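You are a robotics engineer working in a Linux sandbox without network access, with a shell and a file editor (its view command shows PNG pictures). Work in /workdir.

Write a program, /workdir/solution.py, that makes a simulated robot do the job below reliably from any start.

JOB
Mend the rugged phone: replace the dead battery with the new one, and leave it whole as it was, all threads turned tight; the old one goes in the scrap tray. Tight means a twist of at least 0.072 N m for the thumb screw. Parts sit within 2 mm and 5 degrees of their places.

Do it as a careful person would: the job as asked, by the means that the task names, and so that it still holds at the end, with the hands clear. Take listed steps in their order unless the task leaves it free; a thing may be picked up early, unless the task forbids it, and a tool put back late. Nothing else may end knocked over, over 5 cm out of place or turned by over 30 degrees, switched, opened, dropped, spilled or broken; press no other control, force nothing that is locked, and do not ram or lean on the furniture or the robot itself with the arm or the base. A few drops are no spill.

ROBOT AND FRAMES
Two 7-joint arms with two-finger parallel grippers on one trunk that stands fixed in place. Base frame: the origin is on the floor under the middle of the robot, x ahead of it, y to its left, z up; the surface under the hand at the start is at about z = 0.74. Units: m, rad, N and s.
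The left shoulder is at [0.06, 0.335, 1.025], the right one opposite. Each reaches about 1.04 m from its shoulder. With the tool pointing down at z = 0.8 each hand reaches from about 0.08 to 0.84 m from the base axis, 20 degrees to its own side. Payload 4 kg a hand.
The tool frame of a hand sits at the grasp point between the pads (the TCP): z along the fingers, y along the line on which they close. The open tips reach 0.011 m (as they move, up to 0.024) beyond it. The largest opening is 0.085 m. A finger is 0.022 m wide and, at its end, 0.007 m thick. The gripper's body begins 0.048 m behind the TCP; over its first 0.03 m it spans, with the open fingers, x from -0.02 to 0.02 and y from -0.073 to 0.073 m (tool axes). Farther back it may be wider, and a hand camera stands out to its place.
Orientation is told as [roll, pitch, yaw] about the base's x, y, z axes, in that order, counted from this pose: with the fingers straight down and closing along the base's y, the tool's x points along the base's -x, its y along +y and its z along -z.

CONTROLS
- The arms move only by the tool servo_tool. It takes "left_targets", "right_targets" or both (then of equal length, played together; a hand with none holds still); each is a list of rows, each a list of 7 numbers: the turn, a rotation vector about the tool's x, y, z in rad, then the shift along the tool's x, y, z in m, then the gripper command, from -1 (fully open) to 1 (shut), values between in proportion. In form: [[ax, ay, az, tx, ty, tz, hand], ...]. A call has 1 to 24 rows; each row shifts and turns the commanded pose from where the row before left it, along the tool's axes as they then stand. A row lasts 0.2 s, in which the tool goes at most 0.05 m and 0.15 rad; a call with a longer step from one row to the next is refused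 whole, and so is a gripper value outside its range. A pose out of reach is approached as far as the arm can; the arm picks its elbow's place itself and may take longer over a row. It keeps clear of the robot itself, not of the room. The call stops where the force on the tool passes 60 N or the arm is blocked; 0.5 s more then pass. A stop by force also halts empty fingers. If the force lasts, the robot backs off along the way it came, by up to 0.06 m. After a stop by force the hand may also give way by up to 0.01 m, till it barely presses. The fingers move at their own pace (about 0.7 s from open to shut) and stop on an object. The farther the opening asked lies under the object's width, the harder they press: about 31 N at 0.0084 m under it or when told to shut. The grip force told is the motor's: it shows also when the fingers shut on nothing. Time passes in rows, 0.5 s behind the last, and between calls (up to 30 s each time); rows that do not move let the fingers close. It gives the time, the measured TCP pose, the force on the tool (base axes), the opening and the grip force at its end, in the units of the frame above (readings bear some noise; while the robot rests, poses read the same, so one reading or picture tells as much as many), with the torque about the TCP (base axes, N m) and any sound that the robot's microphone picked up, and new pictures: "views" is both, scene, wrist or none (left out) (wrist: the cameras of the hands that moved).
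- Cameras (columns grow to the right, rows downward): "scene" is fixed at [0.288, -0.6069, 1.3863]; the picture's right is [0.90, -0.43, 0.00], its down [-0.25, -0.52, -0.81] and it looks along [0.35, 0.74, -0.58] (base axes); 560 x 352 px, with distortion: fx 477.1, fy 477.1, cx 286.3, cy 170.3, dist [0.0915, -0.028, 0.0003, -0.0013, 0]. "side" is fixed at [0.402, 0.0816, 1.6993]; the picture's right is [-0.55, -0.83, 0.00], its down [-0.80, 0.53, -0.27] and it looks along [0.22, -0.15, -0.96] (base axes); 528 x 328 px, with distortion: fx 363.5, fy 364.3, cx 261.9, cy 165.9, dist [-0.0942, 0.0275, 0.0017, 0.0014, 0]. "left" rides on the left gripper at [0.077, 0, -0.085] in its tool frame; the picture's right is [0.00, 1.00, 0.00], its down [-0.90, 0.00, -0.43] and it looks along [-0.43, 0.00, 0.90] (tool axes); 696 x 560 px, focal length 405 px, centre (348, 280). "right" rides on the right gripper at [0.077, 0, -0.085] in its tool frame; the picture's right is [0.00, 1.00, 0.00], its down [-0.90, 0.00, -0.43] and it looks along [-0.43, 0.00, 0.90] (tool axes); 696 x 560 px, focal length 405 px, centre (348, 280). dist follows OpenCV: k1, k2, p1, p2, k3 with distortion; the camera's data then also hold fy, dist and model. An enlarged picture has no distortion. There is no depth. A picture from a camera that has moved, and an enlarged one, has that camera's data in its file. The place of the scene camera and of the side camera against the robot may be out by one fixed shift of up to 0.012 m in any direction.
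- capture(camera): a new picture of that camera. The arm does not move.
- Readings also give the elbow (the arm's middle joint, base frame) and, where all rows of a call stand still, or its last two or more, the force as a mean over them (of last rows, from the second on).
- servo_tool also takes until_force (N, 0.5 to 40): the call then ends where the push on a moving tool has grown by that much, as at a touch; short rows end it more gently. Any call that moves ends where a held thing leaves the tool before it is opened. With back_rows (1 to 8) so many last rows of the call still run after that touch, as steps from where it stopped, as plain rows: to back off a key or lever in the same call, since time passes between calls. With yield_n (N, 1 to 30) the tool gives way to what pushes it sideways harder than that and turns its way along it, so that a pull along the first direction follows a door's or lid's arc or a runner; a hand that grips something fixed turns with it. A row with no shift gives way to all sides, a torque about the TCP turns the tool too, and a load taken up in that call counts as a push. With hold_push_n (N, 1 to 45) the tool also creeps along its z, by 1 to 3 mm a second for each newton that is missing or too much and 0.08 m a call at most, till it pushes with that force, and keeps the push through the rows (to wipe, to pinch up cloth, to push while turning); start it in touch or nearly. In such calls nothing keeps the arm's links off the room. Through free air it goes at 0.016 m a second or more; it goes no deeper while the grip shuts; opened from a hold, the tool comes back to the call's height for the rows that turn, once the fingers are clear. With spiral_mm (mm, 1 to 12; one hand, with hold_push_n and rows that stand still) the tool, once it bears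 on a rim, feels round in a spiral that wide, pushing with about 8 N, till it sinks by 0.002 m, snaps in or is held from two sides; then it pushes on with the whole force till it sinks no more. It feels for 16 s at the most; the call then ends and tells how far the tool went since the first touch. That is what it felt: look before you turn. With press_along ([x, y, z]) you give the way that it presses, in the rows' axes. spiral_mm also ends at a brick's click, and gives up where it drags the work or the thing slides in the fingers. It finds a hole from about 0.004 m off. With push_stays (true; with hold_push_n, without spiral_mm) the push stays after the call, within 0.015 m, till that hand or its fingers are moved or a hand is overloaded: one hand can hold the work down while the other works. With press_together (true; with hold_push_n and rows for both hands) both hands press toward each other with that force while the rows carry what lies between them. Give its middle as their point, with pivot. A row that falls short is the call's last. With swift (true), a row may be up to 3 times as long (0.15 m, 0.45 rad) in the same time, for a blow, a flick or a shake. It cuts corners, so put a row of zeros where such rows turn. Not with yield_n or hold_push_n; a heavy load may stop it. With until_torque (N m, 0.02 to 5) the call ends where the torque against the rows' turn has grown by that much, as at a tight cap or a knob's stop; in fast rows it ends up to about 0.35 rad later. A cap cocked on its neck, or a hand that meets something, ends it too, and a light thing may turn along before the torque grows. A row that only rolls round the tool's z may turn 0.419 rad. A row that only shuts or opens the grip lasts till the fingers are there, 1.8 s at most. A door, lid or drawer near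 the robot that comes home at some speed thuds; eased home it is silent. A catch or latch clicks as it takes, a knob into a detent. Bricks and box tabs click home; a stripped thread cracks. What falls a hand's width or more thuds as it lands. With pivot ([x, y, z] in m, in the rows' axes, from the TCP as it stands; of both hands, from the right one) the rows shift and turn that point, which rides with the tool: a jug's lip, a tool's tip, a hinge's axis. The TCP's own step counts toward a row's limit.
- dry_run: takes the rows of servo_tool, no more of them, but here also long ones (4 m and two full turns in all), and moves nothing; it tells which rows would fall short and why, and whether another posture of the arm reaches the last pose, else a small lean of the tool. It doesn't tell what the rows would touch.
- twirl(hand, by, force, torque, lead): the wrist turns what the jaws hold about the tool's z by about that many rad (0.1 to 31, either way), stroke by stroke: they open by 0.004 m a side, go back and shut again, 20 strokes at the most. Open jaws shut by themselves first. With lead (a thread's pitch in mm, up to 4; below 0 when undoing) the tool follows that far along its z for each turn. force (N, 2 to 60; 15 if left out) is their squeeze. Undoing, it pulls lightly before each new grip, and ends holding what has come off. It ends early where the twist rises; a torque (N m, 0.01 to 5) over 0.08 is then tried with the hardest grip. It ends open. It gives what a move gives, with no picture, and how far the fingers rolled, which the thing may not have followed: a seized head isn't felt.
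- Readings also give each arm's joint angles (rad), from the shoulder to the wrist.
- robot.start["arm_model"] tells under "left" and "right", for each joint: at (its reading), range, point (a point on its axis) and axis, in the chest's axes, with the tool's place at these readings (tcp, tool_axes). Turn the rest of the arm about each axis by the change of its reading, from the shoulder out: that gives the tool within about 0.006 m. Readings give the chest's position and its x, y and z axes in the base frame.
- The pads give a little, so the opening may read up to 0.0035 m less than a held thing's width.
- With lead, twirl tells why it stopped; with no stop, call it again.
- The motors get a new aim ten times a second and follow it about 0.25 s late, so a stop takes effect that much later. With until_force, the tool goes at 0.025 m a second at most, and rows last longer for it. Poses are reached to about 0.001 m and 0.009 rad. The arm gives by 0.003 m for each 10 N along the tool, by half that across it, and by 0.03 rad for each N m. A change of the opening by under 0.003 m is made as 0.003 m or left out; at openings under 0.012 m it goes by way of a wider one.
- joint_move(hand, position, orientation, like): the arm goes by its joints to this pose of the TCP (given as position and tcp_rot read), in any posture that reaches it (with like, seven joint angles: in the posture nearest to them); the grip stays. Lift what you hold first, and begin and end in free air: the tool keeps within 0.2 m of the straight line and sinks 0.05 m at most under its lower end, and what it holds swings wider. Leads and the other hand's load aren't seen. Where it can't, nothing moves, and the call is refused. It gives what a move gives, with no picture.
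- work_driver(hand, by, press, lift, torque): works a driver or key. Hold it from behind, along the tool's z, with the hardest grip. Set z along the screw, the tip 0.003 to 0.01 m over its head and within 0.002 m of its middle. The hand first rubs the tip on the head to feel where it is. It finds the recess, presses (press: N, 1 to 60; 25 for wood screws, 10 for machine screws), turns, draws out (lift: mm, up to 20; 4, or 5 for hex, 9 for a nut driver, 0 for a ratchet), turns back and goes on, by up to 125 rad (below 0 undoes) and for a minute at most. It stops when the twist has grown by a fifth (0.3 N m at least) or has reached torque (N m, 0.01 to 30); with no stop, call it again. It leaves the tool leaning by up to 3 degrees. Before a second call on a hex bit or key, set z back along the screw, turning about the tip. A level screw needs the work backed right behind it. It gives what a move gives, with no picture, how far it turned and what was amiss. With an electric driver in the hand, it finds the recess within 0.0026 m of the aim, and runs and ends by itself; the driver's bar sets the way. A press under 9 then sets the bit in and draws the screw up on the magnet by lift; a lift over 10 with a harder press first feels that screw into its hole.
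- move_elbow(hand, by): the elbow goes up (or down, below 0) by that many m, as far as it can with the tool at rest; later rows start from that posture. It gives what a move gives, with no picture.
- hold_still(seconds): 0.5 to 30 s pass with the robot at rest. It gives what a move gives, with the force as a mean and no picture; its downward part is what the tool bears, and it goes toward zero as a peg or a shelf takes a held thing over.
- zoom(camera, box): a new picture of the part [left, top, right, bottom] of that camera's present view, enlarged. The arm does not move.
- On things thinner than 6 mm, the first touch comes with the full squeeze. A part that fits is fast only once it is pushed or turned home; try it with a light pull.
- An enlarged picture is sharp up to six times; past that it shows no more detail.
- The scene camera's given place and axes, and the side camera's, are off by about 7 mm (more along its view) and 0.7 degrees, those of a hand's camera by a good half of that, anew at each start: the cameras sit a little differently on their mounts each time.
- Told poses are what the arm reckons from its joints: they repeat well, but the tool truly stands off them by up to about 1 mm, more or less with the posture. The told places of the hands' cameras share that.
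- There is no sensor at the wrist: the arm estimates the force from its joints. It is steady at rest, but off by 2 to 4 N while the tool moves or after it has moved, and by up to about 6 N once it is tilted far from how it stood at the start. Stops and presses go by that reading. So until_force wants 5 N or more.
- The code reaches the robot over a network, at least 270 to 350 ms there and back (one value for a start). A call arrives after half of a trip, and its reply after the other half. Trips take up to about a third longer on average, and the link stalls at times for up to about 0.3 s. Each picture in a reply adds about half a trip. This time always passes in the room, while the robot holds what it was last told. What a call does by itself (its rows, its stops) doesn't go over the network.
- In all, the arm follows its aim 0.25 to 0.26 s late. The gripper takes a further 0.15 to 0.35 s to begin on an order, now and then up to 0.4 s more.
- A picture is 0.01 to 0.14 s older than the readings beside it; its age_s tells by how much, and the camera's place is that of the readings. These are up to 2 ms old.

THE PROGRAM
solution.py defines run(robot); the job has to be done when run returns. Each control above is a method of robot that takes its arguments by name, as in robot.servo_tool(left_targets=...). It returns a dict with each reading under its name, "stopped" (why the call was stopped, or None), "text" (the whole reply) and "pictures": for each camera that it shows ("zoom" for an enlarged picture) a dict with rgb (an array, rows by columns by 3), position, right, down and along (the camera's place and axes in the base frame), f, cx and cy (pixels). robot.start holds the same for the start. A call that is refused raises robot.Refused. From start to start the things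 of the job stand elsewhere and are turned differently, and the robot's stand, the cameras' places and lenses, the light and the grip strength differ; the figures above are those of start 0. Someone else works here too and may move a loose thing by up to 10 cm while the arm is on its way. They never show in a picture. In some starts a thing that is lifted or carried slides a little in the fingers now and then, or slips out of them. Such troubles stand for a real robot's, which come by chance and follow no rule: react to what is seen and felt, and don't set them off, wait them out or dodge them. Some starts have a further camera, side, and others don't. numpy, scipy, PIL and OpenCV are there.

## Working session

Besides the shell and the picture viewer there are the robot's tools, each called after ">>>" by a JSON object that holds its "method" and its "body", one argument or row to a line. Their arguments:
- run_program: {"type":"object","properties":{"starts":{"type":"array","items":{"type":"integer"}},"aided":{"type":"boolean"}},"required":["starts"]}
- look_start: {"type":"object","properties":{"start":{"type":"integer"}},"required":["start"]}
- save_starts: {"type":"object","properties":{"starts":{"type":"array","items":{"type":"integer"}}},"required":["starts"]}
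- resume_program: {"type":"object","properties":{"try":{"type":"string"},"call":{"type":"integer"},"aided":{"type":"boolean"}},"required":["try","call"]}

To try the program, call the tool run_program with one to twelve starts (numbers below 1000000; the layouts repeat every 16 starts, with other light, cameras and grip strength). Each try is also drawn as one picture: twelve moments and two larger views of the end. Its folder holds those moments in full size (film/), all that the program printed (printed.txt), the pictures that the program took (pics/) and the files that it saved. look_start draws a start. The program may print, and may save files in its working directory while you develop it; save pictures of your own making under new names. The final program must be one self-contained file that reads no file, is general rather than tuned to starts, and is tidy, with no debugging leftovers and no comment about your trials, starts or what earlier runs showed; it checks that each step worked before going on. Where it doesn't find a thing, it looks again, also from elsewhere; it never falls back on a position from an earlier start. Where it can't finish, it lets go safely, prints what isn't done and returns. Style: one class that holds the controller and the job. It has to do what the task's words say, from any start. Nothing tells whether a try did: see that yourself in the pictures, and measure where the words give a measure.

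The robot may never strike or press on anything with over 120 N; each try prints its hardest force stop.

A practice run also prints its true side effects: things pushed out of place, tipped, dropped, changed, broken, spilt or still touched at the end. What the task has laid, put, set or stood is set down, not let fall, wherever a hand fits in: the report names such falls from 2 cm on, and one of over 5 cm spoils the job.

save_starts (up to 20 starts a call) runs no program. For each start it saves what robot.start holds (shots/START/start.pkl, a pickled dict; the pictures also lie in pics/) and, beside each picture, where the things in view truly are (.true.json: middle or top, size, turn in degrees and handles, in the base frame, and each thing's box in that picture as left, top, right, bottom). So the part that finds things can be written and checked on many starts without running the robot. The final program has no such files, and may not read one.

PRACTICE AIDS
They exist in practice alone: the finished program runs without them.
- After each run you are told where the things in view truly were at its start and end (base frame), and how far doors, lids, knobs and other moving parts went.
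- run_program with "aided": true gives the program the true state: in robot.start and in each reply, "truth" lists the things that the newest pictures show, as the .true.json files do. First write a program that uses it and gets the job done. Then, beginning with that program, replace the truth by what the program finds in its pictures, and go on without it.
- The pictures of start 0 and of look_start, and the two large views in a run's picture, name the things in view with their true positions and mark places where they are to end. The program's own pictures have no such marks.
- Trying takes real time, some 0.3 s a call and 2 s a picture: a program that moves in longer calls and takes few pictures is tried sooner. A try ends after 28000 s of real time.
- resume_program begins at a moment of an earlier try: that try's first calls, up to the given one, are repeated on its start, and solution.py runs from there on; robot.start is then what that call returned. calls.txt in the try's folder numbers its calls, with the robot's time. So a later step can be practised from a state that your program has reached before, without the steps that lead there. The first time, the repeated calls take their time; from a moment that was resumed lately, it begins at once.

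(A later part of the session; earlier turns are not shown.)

>>> {"method": "resume_program", "body": {
  "try": "runs/026_start1",
  "call": 145,
  "aided": true
}}

```text
start 1: the program crashed; ended at 459 s after 23 calls; force stops 0; side effects: none; picture: runs/027_start1/film.png
truly, at the start (base frame, m): new battery middle [0.627, -0.194, 0.747], turned -125.0 degrees; back cover middle [0.619, -0.02, 0.769], turned -90.0 degrees; thumb screw middle [0.56, -0.02, 0.775], turned -90.0 degrees; thumb screw middle [0.678, -0.02, 0.775], turned -90.0 degrees; fix scrap top [0.618, 0.17, 0.744], turned -90.0 degrees; scrap tray middle [0.618, 0.17, 0.755], turned -90.0 degrees; rugged phone middle [0.628, -0.02, 0.762], turned -90.0 degrees; leaflet middle [0.846, -0.051, 0.873], turned -84.0 degrees
truly, at the end (base frame, m): new battery middle [0.627, -0.194, 0.747], turned -125.0 degrees; back cover middle [0.445, -0.188, 0.745], turned -90.0 degrees; battery connector middle [0.685, -0.254, 0.748], turned -85.0 degrees; battery bracket middle [0.638, -0.266, 0.747], turned -90.0 degrees; thumb screw middle [0.386, -0.187, 0.751], turned -23.0 degrees; thumb screw middle [0.504, -0.187, 0.751], turned -18.0 degrees; dead battery middle [0.623, 0.171, 0.747], turned -138.0 degrees; fix scrap top [0.618, 0.17, 0.744], turned -90.0 degrees; scrap tray middle [0.618, 0.17, 0.755], turned -90.0 degrees; rugged phone middle [0.628, -0.021, 0.762], turned -90.0 degrees
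Traceback (most recent call last):
  File "solution.py", line 20, in run
    m.scrap_battery(); truth(m,'dead','tray'); save(m,'scrap')
    ~~~~~~~~~~~~~~~^^
  File "/workdir/harness.py", line 38, in g
    r=f(*a,**k)
  File "/workdir/job.py", line 760, in scrap_battery
    tray = self.find_area(TRAY, floor + TRAY.size[2] / 2)
  File "/workdir/harness.py", line 38, in g
    r=f(*a,**k)
  File "/workdir/job.py", line 528, in find_area
    for view, point in self.sweep(guess[:3, 3], z):
                       ~~~~~~~~~~^^^^^^^^^^^^^^^^^
  File "/workdir/job.py", line 494, in sweep
    yield self.look(point, bearing(point) - 0.4, 0.3), point
          ~~~~~~~~~^^^^^^^^^^^^^^^^^^^^^^^^^^^^^^^^^^
  File "/workdir/job.py", line 487, in look
    self.travel(np.r_[hand, yaw, 0], WIDE)
    ~~~~~~~~~~~^^^^^^^^^^^^^^^^^^^^^^^^^^^
  File "/workdir/job.py", line 446, in travel
    raise Trouble('the right hand did not get through: ' + (self.reply['stopped'] or 'out of reach'))
job.Trouble: the right hand did not get through: out of reach
```

```bash
cd /workdir; ls; wc -l job.py harness.py solution.py; cat harness.py; cat solution.py; tail -40 runs/027_start1/log.txt | cut -c1-260
```

```text
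__pycache__
cal0.py
cal1.py
fix0.npy
fix1.npy
fix2.npy
fix4.npy
fix7.npy
fix8.npy
fixA1.npy
geo.py
geo2.py
harness.py
ik.py
job.py
lib.py
m_scene.png
m_side.png
mont.py
pics
runs
shots
show_truth.py
solution.py
start0
t1.py
t2.py
t3.py
t4.py
t5.py
t6.py
t7.py
t8.py
t9.py
tri.py
v.png
v2.png
vis.py
vt.py
  778 job.py
   60 harness.py
   27 solution.py
  865 total
import numpy as np, pickle, json, functools, time, traceback, sys
import job
from job import *
np.set_printoptions(precision=4,suppress=True,linewidth=200)
LOG=[]
def log(*a):
    with open('log.txt','a') as f: f.write(' '.join(str(x) for x in a)+'\n')
def sp(T): return None if T is None else f'({T[0,3]:.4f},{T[1,3]:.4f},{T[2,3]:.4f})y{np.degrees(heading(T)):.1f}t{np.degrees(tilt(T)):.1f}'
def show(x):
    if isinstance(x,Part): return x.name
    if isinstance(x,View): return 'view'
    if isinstance(x,np.ndarray) and x.shape==(4,4): return sp(x)
    if isinstance(x,np.ndarray) and x.ndim>1: return f'arr{x.shape}'
    if isinstance(x,(float,np.floating)): return f'{x:.4f}'
    if isinstance(x,(list,tuple)): return '['+', '.join(show(i) for i in x[:4])+(' ..%d'%len(x) if len(x)>4 else '')+']'
    return str(x)
class Wrap:
    def __init__(s,robot,n=0): s.r=robot; s.start=robot.start; s.Refused=robot.Refused; s.n=n; s.m=None; s.tr=None
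    def __getattr__(s,name):
        def f(**k):
            r=getattr(s.r,name)(**k); s.n+=1
            if r.get('truth'): s.tr=r['truth']
            if name in('capture','zoom'): log(f'      [{s.n}] {name}'); return r
            h='left' if 'left_targets' in k or k.get('hand')=='left' else 'right'
            extra=[l[:130] for l in r['text'].split('\n') if not l.startswith(('left_','right_','chest','clock','stopped','right joints','left joints','stops so far'))]
            rows=k.get(h+'_targets',[]); o={a:b for a,b in k.items() if 'targets' not in a and a not in('swift','press_along')}
            e=(np.array(r[h+'_position'])-s.m.aim[h][:3,3])*1e3
            log(f"      [{s.n}] {h[0]}{len(rows)} {o or ''} t={r['clock']} p={r[h+'_position']} e={e.round(1)} r={r[h+'_tcp_rot']} F={r[h+'_wrist_force']} Tz={r[h+'_ft_torque'][2]} w={r[h+'_width']} g={r[h+'_gripper_force']}",('elb=%s j7=%s'%(r['left_elbow'],r['left_joint angles'][6]) if h=='left' else ''),(r['stopped'] or '').replace('the force on the tool changed by as much as was asked','FORCE').replace('stopped in ','').replace('; the commanded pose is now the measured pose','')[:160],extra or '')
            return r
        return f
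def trace(obj,name,method=True):
    f=getattr(obj,name)
    @functools.wraps(f)
    def g(*a,**k):
        args=', '.join(show(x) for x in (a[1:] if method else a))[:70]
        if method and name not in('see_load','touch'): log(f'  >{name}({args})')
        t=time.process_time()
        r=f(*a,**k)
        if r is not None or not method: log(f'    {name}({args}) = {show(r)}'+('' if method else f' cpu{time.process_time()-t:.1f}'))
        return r
    setattr(obj,name,g)
SKIP={'hand_pose','follow','play','move','travel','rise','grip','picture','look','sweep','grasp_yaw','seat_of','in_seat','on_phone','stance_for','carry_over','holding_path','screw_stroke','stand_aside','steps','work'}
def instrument():
    for n,f in list(vars(Mender).items()):
        if callable(f) and not n.startswith('_') and n not in SKIP: trace(Mender,n)
    for n in('match','recognise','calibrate','free_spots','spot'): trace(job,n,False)
def save(m,tag):
    d={k:v for k,v in m.__dict__.items() if k not in('robot','reply')}
    d['load']=d['load'] and d['load'].name
    pickle.dump((m.robot.n,d),open(f'ck_{tag}.pkl','wb')); log(f'=== checkpoint {tag} call {m.robot.n} t={m.reply["clock"]}')
def begin(robot,ck=None):
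    instrument(); w=Wrap(robot)
    m=Mender(w); w.m=m
    if ck:
        w.n,d=pickle.load(open(ck,'rb')); m.__dict__.update(d)
        m.load={p.name:p for p in(COVER,BRACKET,CONNECTOR,NEW_BATTERY,DEAD_BATTERY)}.get(d['load'])
    return m
def truth(m,*names):
    for t in m.robot.tr or []:
        if any(n in t['name'] for n in names): log('    TRUTH',*[v for k,v in t.items() if k not in('box','size')])
import sys; sys.path.insert(0,'/workdir')
from harness import *
def probe(m,part,offs,force=6):
    seat=m.seat_of(part)
    for o in offs:
        st=m.stance_for(seat@frame(o[0]/1e3,o[1]/1e3))
        hov=st+up(-part.seat[1]+part.size[2]+0.002) if part is not COVER else st+up(0.008)
        m.move(hov,step=0.004); m.travel(hov) if 0 else None
        a=np.linalg.inv(seat)@m.hand_pose()@m.held
        z=m.touch(st[2],force=force)
        b=np.linalg.inv(seat)@m.hand_pose()@m.held
        print(part.name,o,'hover',(a[:2,3]*1e3).round(1),'end',(b[:3,3]*1e3).round(1),m.reply['right_wrist_force'],m.clicks)
        m.move(m.stance['right']+up(hov[2]-m.stance['right'][2]),step=0.004)
def run(robot):
    m=begin(robot,'/workdir/runs/026_start1/ck_connector.pkl')
    m.camera_fix=np.load('/workdir/fixA1.npy'); m.phone[1,3]+=0.0016
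    for k in m.places: m.places[k]=m.places[k].copy(); m.places[k][1,3]+=0.0016
    m.places['bracket']=frame(0.638,-0.2669,0.7492); m.places['connector']=frame(0.685,-0.2541,0.7522,0.1)
    m.follow('right',m.stance['right'][3])
    m.scrap_battery(); truth(m,'dead','tray'); save(m,'scrap')
    m.measure_phone(-PI/2); log(sp(m.phone))
    m.places[NEW_BATTERY.name]=frame(0.627,-0.194,0.7512,-0.61)
    m.fetch(NEW_BATTERY)
    m.carry_over(m.stance_for(m.seat_of(NEW_BATTERY))); m.load_offset()
    save(m,'newbat')
    probe(m,NEW_BATTERY,[(0,0),(0.6,0),(1.2,0),(2,0),(-0.6,0),(-1.2,0),(-2,0),(0,0.6),(0,1.2),(0,2),(0,-0.6),(0,-1.2),(0,-2),(0,0)]); m.load_offset()
    save(m,'probed')
      [147] capture
    spot(view, scrap tray, [ 0.6196 -0.0207  0.7572], 0.2500, 0.7572) = [[0.6525, (0.6206,0.1823,0.7572)y0.0t0.0]] cpu1.4
      [148] r7  t=412.2 p=[0.5355, 0.1359, 0.9732] e=[ 1.2 -0.1  1. ] r=[0.002, 0.0, 0.344] F=[1.4, -1.0, 2.0] Tz=0.05 w=0.0851 g=0.0   
      [149] capture
    spot(view, scrap tray, [0.6206 0.1823 0.7572], 0.1000, 0.7572) = [[0.7605, (0.6236,0.1713,0.7572)y0.0t0.0]] cpu0.9
    find_area(scrap tray, 0.7572) = (0.6236,0.1713,0.7572)y0.0t0.0
  >fetch(dead battery)
  >find(dead battery)
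  >measure(dead battery, (0.6113,-0.0200,0.7641)y0.1t0.0)
      [150] r8  t=416.7 p=[0.6109, -0.0251, 0.8293] e=[-0.4  0.3  0.2] r=[0.0, 0.0, -1.569] F=[-0.3, 0.2, 1.2] Tz=0.17 w=0.0851 g=0.0   
      [151] capture
    measure(dead battery, (0.6113,-0.0200,0.7641)y0.1t0.0) = (0.6118,-0.0210,0.7641)y0.2t0.0
    find(dead battery) = (0.6118,-0.0210,0.7641)y0.2t0.0
  >take(dead battery, (0.6118,-0.0210,0.7641)y0.2t0.0, -1.5708)
      [152] r4  t=419.0 p=[0.612, -0.0208, 0.7883] e=[ 0.2  0.2 -0.7] r=[0.0, 0.0, -1.569] F=[1.0, -0.7, 0.7] Tz=-0.01 w=0.0632 g=0.0   
      [153] r13 {'until_force': 6} t=422.3 p=[0.6118, -0.021, 0.775] e=[-0.1 -0.1  9. ] r=[0.0, 0.0, -1.569] F=[-1.1, 0.1, 2.1] Tz=0.03 w=0.0632 g=0.0  row 12 (right hand): FORCE; the commanded pose now lies on the row's line, as far along as the tool got 
    touch(0.7510) = 0.7510
      [154] r4  t=424.0 p=[0.6114, -0.0204, 0.7797] e=[-0.4  0.6  0.2] r=[0.0, 0.0, -1.569] F=[-0.9, 0.2, 1.1] Tz=-0.12 w=0.0632 g=0.1   
      [155] r1  t=425.6 p=[0.6113, -0.0205, 0.7794] e=[-0.5  0.5 -0.1] r=[0.0, 0.0, -1.569] F=[-0.2, -0.4, 0.9] Tz=-0.12 w=0.0541 g=26.3   
  >load_offset()
      [156] capture
    load_offset() = 0.0005
      [157] r6  t=428.3 p=[0.6116, -0.0205, 0.7873] e=[-0.2  0.5 -0.2] r=[0.0, 0.0, -1.569] F=[-1.5, -1.1, 0.0] Tz=-0.02 w=0.0541 g=25.7   
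    take(dead battery, (0.6118,-0.0210,0.7641)y0.2t0.0, -1.5708) = True
      [158] r3  t=429.8 p=[0.6118, -0.0213, 0.8227] e=[-0.  -0.3 -0. ] r=[0.0, 0.0, -1.569] F=[0.9, -1.4, -1.1] Tz=-0.11 w=0.0541 g=26.2   
      [159] r10  t=432.7 p=[0.6211, 0.1691, 0.8225] e=[0.3 0.4 0.1] r=[-0.007, 0.162, -2.412] F=[-0.3, 0.0, -0.3] Tz=-0.03 w=0.0541 g=25.9   
      [160] r24 {'until_force': 6} t=438.4 p=[0.621, 0.169, 0.78] e=[ 0.3  0.3 -0.2] r=[-0.007, 0.162, -2.412] F=[-1.2, -0.6, 1.1] Tz=0.2 w=0.0541 g=25.9   
      [161] r11 {'until_force': 6} t=441.5 p=[0.621, 0.1692, 0.7695] e=[0.2 0.4 8.7] r=[-0.002, 0.161, -2.411] F=[-0.5, 1.2, 0.9] Tz=0.1 w=0.0541 g=25.6  row 11 (right hand): FORCE; the commanded pose now lies on the row's line, as far along as the tool got 
    touch(0.7461) = 0.7458
  >release()
      [162] r1  t=443.6 p=[0.621, 0.1691, 0.7695] e=[ 0.2  0.3 -0. ] r=[-0.002, 0.161, -2.411] F=[-0.6, 1.3, 0.1] Tz=0.1 w=0.0624 g=0.0   
      [163] r5  t=445.4 p=[0.621, 0.1689, 0.7812] e=[ 0.2  0.2 -0.3] r=[-0.002, 0.161, -2.411] F=[1.0, -1.1, -0.6] Tz=0.06 w=0.0624 g=0.0   
  >find_area(scrap tray, 0.7572)
      [164] r12  t=449.8 p=[0.5405, 0.1292, 0.9719] e=[ 0.2 -0.6 -0.3] r=[0.005, 0.0, 0.332] F=[1.0, -1.8, 1.3] Tz=0.09 w=0.0851 g=0.1   
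      [165] capture
    spot(view, scrap tray, [0.6236 0.1713 0.7572], 0.2500, 0.7572) = [[0.4668, (0.6226,0.1723,0.7572)y0.0t0.0]] cpu1.5
      [166] r6  t=454.2 p=[0.5085, 0.0075, 0.9717] e=[-0.3 -0.2 -0.5] r=[0.002, 0.0, 0.201] F=[0.1, 0.7, 1.3] Tz=0.05 w=0.0851 g=0.0   
      [167] capture
    spot(view, scrap tray, [0.5736 0.0213 0.7572], 0.2500, 0.7572) = [[0.2491, (0.6246,0.1583,0.7572)y-90.0t0.0]] cpu1.6
      [168] r9  t=458.7 p=[0.4703, 0.1936, 0.9722] e=[ 16.1 -11.2   0. ] r=[0.005, 0.005, 0.462] F=[-1.4, -1.0, -0.2] Tz=0.13 w=0.0851 g=0.1   ['right hand out of reach, approached as far as the arm can: row 6 (row 6: the arm would meet the other arm; short by
```

```bash
cd /workdir; sed -n 1,520p job.py
```

```text
"""Replace the battery of a rugged phone that lies in a jig.

The right hand does the work and looks with its own camera; the left hand holds the phone
down while the clips are pulled. The two thumb screws stay standing in the cover.

A hand's stance is (x, y, z, yaw, lean): the point between its shut fingertips, its heading
(the way its camera looks), and how far its wrist is tipped toward that heading.
A part's frame lies in the middle of its top face. The phone's frame lies in the middle of
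the bay, level with the rim, with x toward the phone's lenses.
"""
from collections import namedtuple

import cv2
import numpy as np
from scipy.optimize import least_squares
from scipy.spatial.transform import Rotation

PI = np.pi
View = namedtuple('View', 'rgb camera focal centre')
Part = namedtuple('Part', 'name size colour outline marks seat turn depth')


class Trouble(Exception):
    """A step has not worked."""


# ---------------------------------------------------------------------------- geometry

def frame(x=0.0, y=0.0, z=0.0, yaw=0.0, pitch=0.0, roll=0.0):
    pose = np.eye(4)
    pose[:3, :3] = Rotation.from_euler('xyz', [roll, pitch, yaw]).as_matrix()
    pose[:3, 3] = x, y, z
    return pose


def placed(pose, points):
    return np.asarray(points, float) @ pose[:3, :3].T + pose[:3, 3]


def heading(pose):
    return np.arctan2(pose[1, 0], pose[0, 0])


def tilt(pose):
    return np.arccos(min(1.0, pose[2, 2]))


def nearest_angle(angle, near, period=2 * PI):
    return angle - period * np.round((angle - near) / period)


def stance_of(pose, near_yaw):
    return np.array([*pose[:3, 3], nearest_angle(heading(pose), near_yaw), -np.arcsin(pose[2, 0])])


def up(height):
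    return np.array([0, 0, height, 0, 0.0])


# ---------------------------------------------------------------------------- the robot

TIP = 0.024                         # from the TCP to the shut fingertips
TOOL = frame(z=TIP, pitch=PI)       # the tool's frame in the hand's frame
SHOULDER = np.array([0.06, -0.335, 1.025])
WRIST, REACH = 0.3335, 0.716        # fingertips to wrist; right shoulder to wrist at the most
CAMERA = frame(-0.077, 0, 0.109, PI / 2, 0, PI - 0.4454)   # right, down and along, in the hand's frame
WIDE = 0.085
LEFT_REST = np.array([0.38, 0.28, 1.03, 2.1, 0.0])
RESTING, HOLDING = [0.2, 0.1, 0, 1.8, 0, 1.3, 0.8], [0.35, 0.85, 0, 2.1, 0.6, -0.95, -0.1]   # left joints, elbow in


def tip_rise(opening, lean=0.0):
    """How far the fingers' lowest corner stands above the stance's point."""
    rise = np.interp(opening, [0.016, 0.03, 0.045, 0.055, 0.065, 0.075, 0.085],
                     [0.0, 0.0007, 0.0026, 0.0043, 0.0066, 0.0096, 0.0133])
    return rise * np.cos(lean) - 0.011 * abs(np.sin(lean))


def stretch(stance):
    return np.linalg.norm(placed(frame(*stance), [0, 0, WRIST]) - SHOULDER)


def bearing(point):
    return np.arctan2(point[1] - SHOULDER[1], point[0] - SHOULDER[0])


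def within_reach(point, yaw):
    """The most upright stance at a point that the right arm reaches."""
    side = -1 if np.cos(yaw - bearing(point)) > 0 else 1
    stances = [np.array([*point, yaw, side * lean]) for lean in np.arange(0, 0.7, 0.02)]
    return next((s for s in stances if stretch(s) <= REACH), min(stances, key=stretch))


def drawn_in(stance):
    """A stance, pulled level toward the right shoulder as far as the arm's reach needs."""
    wrist = placed(frame(*stance), [0, 0, WRIST]) - SHOULDER
    excess = max(0.0, 1 - np.sqrt(REACH ** 2 - wrist[2] ** 2) / np.linalg.norm(wrist[:2]))
    return stance - np.r_[excess * wrist[:2], 0, 0, 0]


def roll_range(point):
    """The headings between which the right wrist rolls freely over a point."""
    return bearing(point) - 5.75, bearing(point) - 0.15


def line(start, goal, step, turn=0.14):
    """Stances from start (left out) to goal, at most a step and a turn apart."""
    change = goal - start
    count = max((np.linalg.norm(change[:3]) + TIP * abs(change[4])) / step, np.linalg.norm(change[3:]) / turn)
    return list(np.linspace(start, goal, int(count) + 2)[1:])


def stroke_on(axis):
    """The stances of one stroke round an upright screw, by rising heading; the tips end at axis."""
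    strokes = []
    for lean in (0, 0.2, 0.25, 0.3, 0.35, 0.4, 0.45):
        aside = 0.005 if lean else 0.0
        stances = [np.array([axis[0] - aside * np.cos(yaw), axis[1] - aside * np.sin(yaw),
                             axis[2] - tip_rise(0.016, lean), yaw, lean])
                   for yaw in np.arange(*roll_range(axis), 0.147 if lean else 0.399)]
        strokes.append([stance for stance in stances if stretch(stance + up(0.004)) <= REACH])
        if len(strokes[-1]) >= 15:
            break
    return max(strokes, key=len)


# ---------------------------------------------------------------------------- the things

def box_edge(x, z, length, width, tone):
    """Rows of point, outward normal and tone: the mix of R, G and B that falls outward."""
    rows = []
    for nx, ny, half, run in ((1, 0, length, width), (-1, 0, length, width),
                              (0, 1, width, length), (0, -1, width, length)):
        for t in np.linspace(0.0012 - run / 2, run / 2 - 0.0012, int(run / 0.002) + 1):
            rows.append([x + nx * half / 2 - ny * t, ny * half / 2 + nx * t, z, nx, ny, 0, *tone])
    return np.array(rows)


def ring_edge(x, z, radius, tone):
    return np.array([[x + radius * np.cos(a), radius * np.sin(a), z, np.cos(a), np.sin(a), 0, *tone]
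                     for a in np.arange(20) * PI / 10])


SCREW_X, HEAD, PITCH, THREAD = 0.0591, 0.016, 0.0007, 0.0036
TURNS = 6.2                         # that free a screw, with some to spare
CARRY = 0.019                       # of the fingertips over the phone's rim, with a part in the hand
MAT_Z, TABLE_Z = -0.0255, -0.0295   # below the phone's rim
NOMINAL_RIM = 0.769
LEVEL = 0.06                        # the tilt up to which a part counts as lying flat
STRIPES = np.vstack([box_edge(0.011 * i, 0.0008, 0.004, 0.04, (-1, 0, 0)) for i in range(-3, 4)])
OPEN_PHONE = np.vstack([ring_edge(SCREW_X, 0, 0.0025, (0, 0, -1)), ring_edge(-SCREW_X, 0, 0.0025, (0, 0, -1)),
                        box_edge(0, 0, 0.1068, 0.0468, (0, 0, -1))])
BRACKET_EDGE = box_edge(0, 0, 0.0118, 0.0539, (0.7, 0.3, 0))
CONNECTOR_EDGE = box_edge(0, 0, 0.0359, 0.0149, (1, -0.3, -0.7))
COVER_EDGE = np.vstack([STRIPES, box_edge(0, 0, 0.134, 0.058, (1, 0, -1))])
NEW_LABEL = box_edge(-0.0173, 0.0002, 0.0105, 0.0355, (1, 0, 0))
DEAD_LABEL = box_edge(-0.0173, 0.0002, 0.0105, 0.0355, (1, -1, 0))

# marks: the edges that show best; seat: x and z in the phone's frame;
# turn: the hand's heading against the part's; depth: of the fingertips below the top face.
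COVER = Part('cover', (0.134, 0.058, 0.0109), 'orange', COVER_EDGE, COVER_EDGE, (0, 0.0053), -PI, 0.0045)
BRACKET = Part('bracket', (0.012, 0.054, 0.005), 'white', BRACKET_EDGE, BRACKET_EDGE,
               (-0.012, -0.0005), -1.5 * PI, 0.0042)
CONNECTOR = Part('connector', (0.036, 0.015, 0.008), 'warm', CONNECTOR_EDGE, CONNECTOR_EDGE,
                 (0.0281, -0.0005), -PI, 0.0043)
NEW_BATTERY = Part('new battery', (0.054, 0.045, 0.007), 'green',
                   np.vstack([NEW_LABEL, box_edge(0, 0, 0.054, 0.045, (-0.3, 1, -0.5))]), NEW_LABEL,
                   (-0.008, -0.0056), -0.5 * PI, 0.0045)
DEAD_BATTERY = Part('dead battery', (0.054, 0.045, 0.007), 'grey',
                    np.vstack([DEAD_LABEL, DEAD_LABEL, box_edge(0, 0, 0.054, 0.045, (-0.7, 0, -0.3))]), DEAD_LABEL,
                    (-0.008, -0.0056), -0.5 * PI, 0.0045)
TRAY = Part('scrap tray', (0.11, 0.13, 0.026), 'red', *[None] * 5)
MAT = Part('mat', (0.216, 0.216, 0.004), 'blue', *[None] * 5)


# ---------------------------------------------------------------------------- seeing

def project(view, points):
    local = (points - view.camera[:3, 3]) @ view.camera[:3, :3]
    return view.centre + view.focal * local[..., :2] / np.maximum(local[..., 2:], 1e-3)


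def sample(image, pixels, outside=0):
    pixels = np.clip(pixels, -1e4, 1e4).astype(np.float32)
    return cv2.remap(image, pixels[..., 0], pixels[..., 1], cv2.INTER_LINEAR, borderValue=outside)


def ground_grid(centre, half, z, step=0.002):
    offsets = np.arange(-half, half + step / 2, step)
    x, y = np.meshgrid(centre[0] + offsets, centre[1] + offsets, indexing='ij')
    return np.stack([x, y, np.full_like(x, z)], -1)


def colour_map(rgb, colour):
    """1 where the picture has the colour, -1 where it has another, 0 where it is too dark to tell."""
    r, g, b = cv2.GaussianBlur(rgb, (0, 0), 1.0).transpose(2, 0, 1)
    value = np.maximum(np.maximum(r, g), b)
    light = np.percentile(value[::8, ::8], 75)
    mask = {'orange': (g < 0.82 * r) & (b < 0.62 * r) & (g - b > 0.14 * r),
            'warm': (g < 0.88 * r) & (b < 0.8 * r) & (g - b > 0.04 * r),
            'grey': (np.minimum(r, b) > 0.78 * value) & (value < 0.72 * light),
            'red': (g < 0.62 * r) & (g - b < 0.12 * r),
            'green': (g > 1.2 * r) & (g > 1.08 * b),
            'blue': (b > 1.15 * g) & (b > 1.5 * r),
            'white': (b > 0.88 * r) & (r > 0.72 * b) & (r > 0.7 * light),
            'table': (r > 0.85 * g) & (g > 0.8 * r) & (b < g) & (b > 0.6 * g) & (g > 0.45 * light)}[colour]
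    return np.where(mask & (value > 0.2 * light), 1, np.where(value > 0.4 * light, -1, 0)).astype(np.float32)


def inside(points, pose, length, width):
    local = (points - pose[:3, 3]) @ pose[:3, :3]
    return (abs(local[..., 0]) <= length / 2) & (abs(local[..., 1]) <= width / 2)


def spot(view, part, centre, half, z, count=1):
    """The best matches of a part's coloured top at height z, as (score, pose)."""
    length, width = part.size[:2]
    grid = ground_grid(centre, half + length / 2, z)
    colours = sample(colour_map(view.rgb, part.colour), project(view, grid))
    stencil = ground_grid((0, 0), 0.002 * np.ceil(np.hypot(length, width) / 0.004 + 6), 0)
    yaws = np.arange(-15, 15) * PI / 30
    scores = []
    for yaw in yaws:
        core = inside(stencil, frame(yaw=yaw), length, width).astype(np.float32)
        band = inside(stencil, frame(yaw=yaw), length + 0.02, width + 0.02) - core
        scores.append(cv2.filter2D(colours, -1, core / core.sum(), borderType=cv2.BORDER_CONSTANT)
                      - cv2.filter2D(colours.clip(0), -1, band / band.sum(), borderType=cv2.BORDER_CONSTANT))
    scores = np.array(scores)
    matches = []
    for _ in range(count):
        k, i, j = np.unravel_index(scores.argmax(), scores.shape)
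        matches.append((scores[k, i, j], frame(*grid[i, j], yaws[k])))
        scores[:, np.linalg.norm(grid - grid[i, j], axis=-1) < max(length, width) / 2] = -1
    return matches


def image_normals(view, outline, pose):
    points, outward = placed(pose, outline[:, :3]), outline[:, 3:6] @ pose[:3, :3].T
    pixels = project(view, points)
    along = project(view, points + 1e-4 * np.cross(pose[:3, 2], outward)) - pixels
    normals = along[:, ::-1] * [1, -1] / np.linalg.norm(along, axis=1, keepdims=True)
    return pixels, normals * np.sign(((project(view, points + 1e-4 * outward) - pixels) * normals).sum(1))[:, None]


def snap(view, outline, pose, span, turn=0.06):
    """Shifts and turns a pose in its own plane to where the outline meets the most edges."""
    soft = cv2.GaussianBlur(view.rgb, (0, 0), 1.2)
    shifts = ground_grid((0, 0), span, 0, 0.0008).reshape(-1, 1, 3)
    best = []
    for yaw in np.linspace(-turn, turn, 2 * int(np.ceil(turn / 0.03)) + 1):
        turned = pose @ frame(yaw=yaw)
        normals = image_normals(view, outline, turned)[1]
        pixels = project(view, placed(turned, outline[:, :3] + shifts))
        fall = ((sample(soft, pixels - 1.5 * normals) - sample(soft, pixels + 1.5 * normals)) * outline[:, 6:]).sum(-1)
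        score = (fall / (abs(fall) + 20)).mean(1)
        best.append((score.max(), turned @ frame(*shifts[score.argmax(), 0])))
    return max(best, key=lambda match: match[0])[1]


def find_edges(view, outline, pose, reach):
    """For each outline point: the edge near it in the picture, its normal, and whether it is clear."""
    pixels, normals = image_normals(view, outline, pose)
    steps = np.arange(-reach - 1.5, reach + 1.6, 0.5)
    line = pixels[:, None] + steps[:, None] * normals[:, None]
    profile = sum(sample(view.rgb, line + side * normals[:, None, ::-1] * [1, -1]) for side in (-1, 0, 1)) / 3
    profile = (profile * outline[:, None, 6:]).sum(-1)
    fall = profile[:, :-4] - profile[:, 4:]
    rows, peak = np.arange(len(fall)), fall[:, 1:-1].argmax(1) + 1
    before, top, after = fall[rows, peak - 1], fall[rows, peak], fall[rows, peak + 1]
    offset = steps[peak + 2] + 0.25 * np.clip((before - after) / np.minimum(before - 2 * top + after, -1e-6), -2, 2)
    in_view = (pixels > 8).all(1) & (pixels < np.array(view.rgb.shape[1::-1]) - 8).all(1)
    return pixels + offset[:, None] * normals, normals, in_view & (top > 7) & (top >= before) & (top >= after)


def misfit(view, outline, pose, edges):
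    pixels, normals, clear = edges
    return ((project(view, placed(pose, outline[:, :3])) - pixels) * normals).sum(1)[clear]


FLAT = np.array([3e-3, 3e-3, 1e-6, 0.1, 1e-5, 1e-5])
LYING = np.array([5e-3, 5e-3, 5e-3, 0.1, 1e-5, 1e-5])
FREE = np.array([5e-3, 5e-3, 5e-3, 0.1, 0.1, 0.1])


def fit(view, outline, start, slack):
    """The pose that lays an outline on its edges, and the share of the outline that then agrees."""
    change = np.zeros(6)
    for reach in (3.5, 2.5, 2):
        edges = find_edges(view, outline, start @ frame(*change * slack), reach)
        change = least_squares(lambda c: np.r_[misfit(view, outline, start @ frame(*c * slack), edges), 0.5 * c],
                               change, loss='cauchy', f_scale=0.5, max_nfev=25).x
    pose = start @ frame(*change * slack)
    return pose, (abs(misfit(view, outline, pose, edges)) < 1).sum() / len(outline)


def match(view, part, rough):
    """Fits a part from a rough pose: lying flat, unless a tilt explains the picture clearly better."""
    level = frame(*rough[:3, 3], heading(rough))
    flat = fit(view, part.outline, snap(view, part.outline, level, 0.005), LYING)
    tilted = max((fit(view, part.outline, start, FREE) for start in (flat[0], snap(view, part.outline, rough, 0.003, 0))),
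                 key=lambda found: found[1])
    return tilted if tilted[1] > flat[1] + 0.1 else flat


def recognise(view, part, near, half):
    """Finds a part at the height of a pose and up to a distance from it; gives its pose, or None."""
    found = [match(view, part, near)]
    for score, patch in spot(view, part, near[:3, 3], half, near[2, 3], count=3):
        if score > 0.25 and max(share for _, share in found) < 0.9:
            yaw = nearest_angle(heading(patch), heading(near), PI)
            found += [match(view, part, frame(*patch[:3, 3], yaw + way))
                      for way in ((0,) if part.marks is part.outline else (0, PI))]
    pose, share = max(found, key=lambda fitted: fitted[1])
    return pose if share > 0.6 else None


def slide_along(view, marks, pose, direction):
    """How far a part lies off a pose in one direction, by the edges that face that way; None if unseen."""
    marks = marks[marks[:, 3:6] @ pose[:3, :3].T @ direction > 0.9]
    shifts = np.arange(-0.003, 0.003, 0.00005)
    points = placed(pose, marks[:, :3]) + shifts[:, None, None] * direction
    soft = cv2.GaussianBlur(view.rgb, (0, 0), 1.0)
    inner, outer = (sample(soft, project(view, points + side * direction)) for side in (-0.0004, 0.0004))
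    fall = ((inner - outer) * marks[:, 6:]).sum(-1).mean(1)
    return shifts[fall.argmax()] if fall.max() > 8 else None


def free_spots(view, centre, half, z, size, colour, count):
    """Separate places of a given size where nothing lies; those of the colour and near the centre first."""
    grid = ground_grid(centre, half, z)
    pixels = project(view, grid)
    soft = cv2.GaussianBlur(np.log(view.rgb + 20), (0, 0), 1.5)
    slope = np.hypot(*np.gradient(soft, axis=(0, 1))).max(-1).astype(np.float32)
    ground = np.maximum(colour_map(view.rgb, 'blue'), colour_map(view.rgb, 'table'))
    taken = (sample(slope, pixels, 1) > 0.03) | (sample(ground, pixels) < 0.5)
    other = sample(colour_map(view.rgb, colour), pixels) < 0.5
    window = (int(size[1] / 0.002), int(size[0] / 0.002))
    cost = (cv2.blur(30 * taken + 0.3 * other, window, borderType=cv2.BORDER_REPLICATE)
            + np.linalg.norm(grid[..., :2] - centre[:2], axis=-1))
    spots = []
    for _ in range(count):
        spots.append(grid[np.unravel_index(cost.argmin(), cost.shape)])
        cost[(abs(grid - spots[-1])[..., :2] < 0.85 * np.array(size)).all(-1)] = np.inf
    return spots


def corrected(view, fix):
    return view._replace(camera=view.camera @ frame(*fix))


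def calibrate(views, poses, z):
    """The hand camera's mounting error and the cover's pose, from views of its stripes at height z."""
    scale = np.array([1e-3] * 3 + [3e-3] * 3 + [1e-3, 1e-3, 3e-3, 1e-4])
    edges = [find_edges(view, STRIPES, pose, 2) for view, pose in zip(views, poses)]

    def unpack(unknowns):
        values = unknowns * scale
        outline = STRIPES + np.pad(STRIPES[:, 3:6] * values[9], ((0, 0), (0, 6)))
        return values[:6], frame(*poses[-1][:2, 3] + values[6:8], z, heading(poses[-1]) + values[8]), outline

    def errors(unknowns):
        fix, cover, outline = unpack(unknowns)
        return [misfit(corrected(view, fix), outline, cover, found) for view, found in zip(views, edges)]

    solved = least_squares(lambda unknowns: np.concatenate(errors(unknowns) + [0.1 * unknowns[:6]]),
                           np.zeros(10), loss='soft_l1', f_scale=0.3).x
    return *unpack(solved)[:2], max(np.median(abs(error)) for error in errors(solved))


# ---------------------------------------------------------------------------- the job

class Mender:
    """The controller and the job."""

    def __init__(self, robot):
        self.robot, self.reply = robot, robot.start
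        self.opening = {'left': WIDE, 'right': WIDE}
        self.stance, self.aim = {}, {}
        for hand in self.opening:
            self.follow(hand, 0.0)
        self.camera_fix = np.zeros(6)
        self.phone = frame(0.64, -0.05, NOMINAL_RIM)
        self.places = {}            # where each thing was last seen or put
        self.spots = []             # free places to put things down
        self.load = None            # the part in the right hand
        self.held = None            # its pose in the hand's frame
        self.holding_phone = False
        self.undone = {1: 0.0, -1: 0.0}   # turns, for the far and the near screw
        self.clicks = 0

    # ------------------------------------------------------------------------ moving

    def hand_pose(self, hand='right'):
        roll, pitch, yaw = self.reply[hand + '_tcp_rot']
        return frame(*self.reply[hand + '_position'], yaw, pitch, roll) @ frame(z=-TIP)

    def follow(self, hand, near_yaw):
        """Goes on from where the hand really is."""
        self.aim[hand] = self.hand_pose(hand) @ TOOL
        self.stance[hand] = stance_of(self.hand_pose(hand), near_yaw)

    def play(self, steps, hand='right', **options):
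        """Runs (stance, opening) pairs as rows; tells whether the arm got through them all."""
        if abs(self.aim[hand] - frame(*self.stance[hand]) @ TOOL)[:3, :3].max() > 5e-4:
            steps = [(self.stance[hand], self.opening[hand])] + steps
        for first in range(0, len(steps), 24):
            batch, rows = steps[first:first + 24], []
            path = np.array([self.stance[hand]] + [stance for stance, _ in batch])
            for stance, opening in batch:
                change = np.linalg.inv(self.aim[hand]) @ frame(*stance) @ TOOL
                row = np.r_[Rotation.from_matrix(change[:3, :3]).as_rotvec(), change[:3, 3]]
                row = np.where(abs(row) < [3e-4] * 3 + [1e-4] * 3, 0, row.round(4))
                change[:3, :3], change[:3, 3] = Rotation.from_rotvec(row[:3]).as_matrix(), row[3:]
                self.aim[hand] = self.aim[hand] @ change
                rows.append([*row.tolist(), float(np.clip(1 - 2 * opening / WIDE, -1, 1))])
            self.stance[hand], self.opening[hand] = batch[-1]
            self.reply = self.robot.servo_tool(**{hand + '_targets': rows}, **options)
            self.clicks += sum('click' in text for text in self.reply['text'].splitlines() if 'heard' in text)
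            if self.reply['stopped'] or 'out of reach' in self.reply['text']:
                self.follow(hand, (path[:, 3].min() + path[:, 3].max()) / 2)
                if "row's line" in (self.reply['stopped'] or ''):
                    way = np.linspace(path[:-1], path[1:], 200).reshape(-1, 5)
                    self.stance[hand] = way[np.linalg.norm((way - self.stance[hand]) * [1, 1, 1, 0.2, 0.2], axis=1).argmin()]
                    self.aim[hand] = frame(*self.stance[hand]) @ TOOL
                return False
        return True

    def move(self, *path, hand='right', opening=None, step=0.04, turn=0.14, **options):
        """Goes through stances in straight lines, and comes to rest at each."""
        opening = self.opening[hand] if opening is None else opening
        stances = []
        for start, goal in zip((self.stance[hand], *path), path):
            if abs(goal - start).max() > 1e-4 or goal is path[-1]:
                stances += line(start, goal, step, turn) + [goal]
        if hand == 'right':
            stances = [drawn_in(stance) for stance in stances]
        return self.play([(stance, opening) for stance in stances], hand, **options)

    def travel(self, goal, opening=None):
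        """Takes the right hand to a stance by a way that clears the things on the table."""
        clear = self.phone[2, 3] + (CARRY if self.load else 0.035)
        here = self.stance['right']
        path = [here + up(max(0, clear - here[2])), goal + up(max(0, clear - goal[2])), goal]
        pace = {} if self.load else dict(step=0.05, turn=0.42, swift=True)
        if not self.move(*path, opening=opening, **pace):
            raise Trouble('the right hand did not get through: ' + (self.reply['stopped'] or 'out of reach'))
        self.aim['right'][:3, 3] += 0.4 * (self.reply['right_position'] - self.aim['right'][:3, 3])

    def swing_left(self, stance, posture):
        """Takes the left hand to a stance by its joints, into a given posture."""
        self.reply = self.robot.joint_move(hand='left', position=(frame(*stance) @ TOOL)[:3, 3].tolist(),
                                           orientation=[0.0, float(stance[4]), float(stance[3])], like=posture)
        self.follow('left', stance[3])
        if self.reply['stopped']:
            raise Trouble('the left hand did not get through: ' + self.reply['stopped'])

    def rise(self, height, step=0.004, hand='right'):
        return self.move(self.stance[hand] + up(height), hand=hand, step=step)

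    def grip(self, opening, hand='right'):
        self.play([(self.stance[hand], opening)], hand)
        return self.reply[hand + '_width']

    def touch(self, z, hand='right', force=6):
        """Lowers the hand onto something that should stop it at z; gives the height where it ends."""
        height = np.inf
        for _ in range(4):
            goal = self.stance[hand] + up(z - 0.009 - self.stance[hand][2])
            steps = [(stance, self.opening[hand]) for stance in line(self.stance[hand], goal, 0.0018)]
            free = self.play(steps, hand, until_force=force)
            before, height = height, self.hand_pose(hand)[2, 3]
            if free or height < z + 0.001 or height > before - 0.0004:
                break
        return height

    # ------------------------------------------------------------------------ looking

    def picture(self):
        shot = self.robot.capture(camera='right')['pictures']['right']
        return corrected(View(np.asarray(shot['rgb'], np.float32), self.hand_pose() @ CAMERA, shot['f'],
                              np.array([shot['cx'], shot['cy']]) - 0.5), self.camera_fix)

    def look(self, point, yaw, height=0.15):
        """A picture of a point, from the empty right hand's camera at a height above it."""
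        hand = point + placed(frame(yaw=yaw), CAMERA[:3, 2] * height / CAMERA[2, 2] - CAMERA[:3, 3])
        hand[2] = max(hand[2], self.phone[2, 3] + 0.015)
        self.travel(np.r_[hand, yaw, 0], WIDE)
        return self.picture()

    def sweep(self, centre, z):
        """Wide views of a place and then of its surroundings, each with the point that it is aimed at."""
        for dx, dy in ((0, 0), (-0.05, -0.15), (-0.05, 0.15), (-0.2, -0.05), (-0.15, -0.3), (-0.2, 0.2)):
            point = np.array([centre[0] + dx, centre[1] + dy, z])
            yield self.look(point, bearing(point) - 0.4, 0.3), point

    def grasp_yaw(self, pose, turn):
        low, high = roll_range(pose[:3, 3])
        return nearest_angle(heading(pose) + turn, np.clip(turn, low + PI / 2, high - PI / 2), PI)

    def measure(self, part, guess):
        """A close look at a part near where it should be; gives its pose, or None."""
        view = self.look(guess[:3, 3], self.grasp_yaw(guess, part.turn))
        pose, share = fit(view, part.marks, snap(view, part.marks, guess, 0.004), FLAT)
        return pose if share > 0.85 else recognise(view, part, guess, 0.05)

    def seek(self, part, centre):
        """Seeks a part on the table and on the phone."""
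        self.free_phone()
        rim = self.phone[2, 3]
        for view, point in self.sweep(centre, rim + MAT_Z):
            for around, half, z in ((point, 0.2, rim + MAT_Z + part.size[2]), (self.phone[:3, 3], 0.12, rim + 0.004)):
                rough = recognise(view, part, frame(*around[:2], z, heading(self.phone)), half)
                pose = None if rough is None else self.measure(part, rough)
                if pose is not None:
                    return pose
        raise Trouble(f'the {part.name} was not found')

    def find(self, part):
        """A part's pose, by a close look where it was last or else by a search."""
        guess = self.places[part.name]
```

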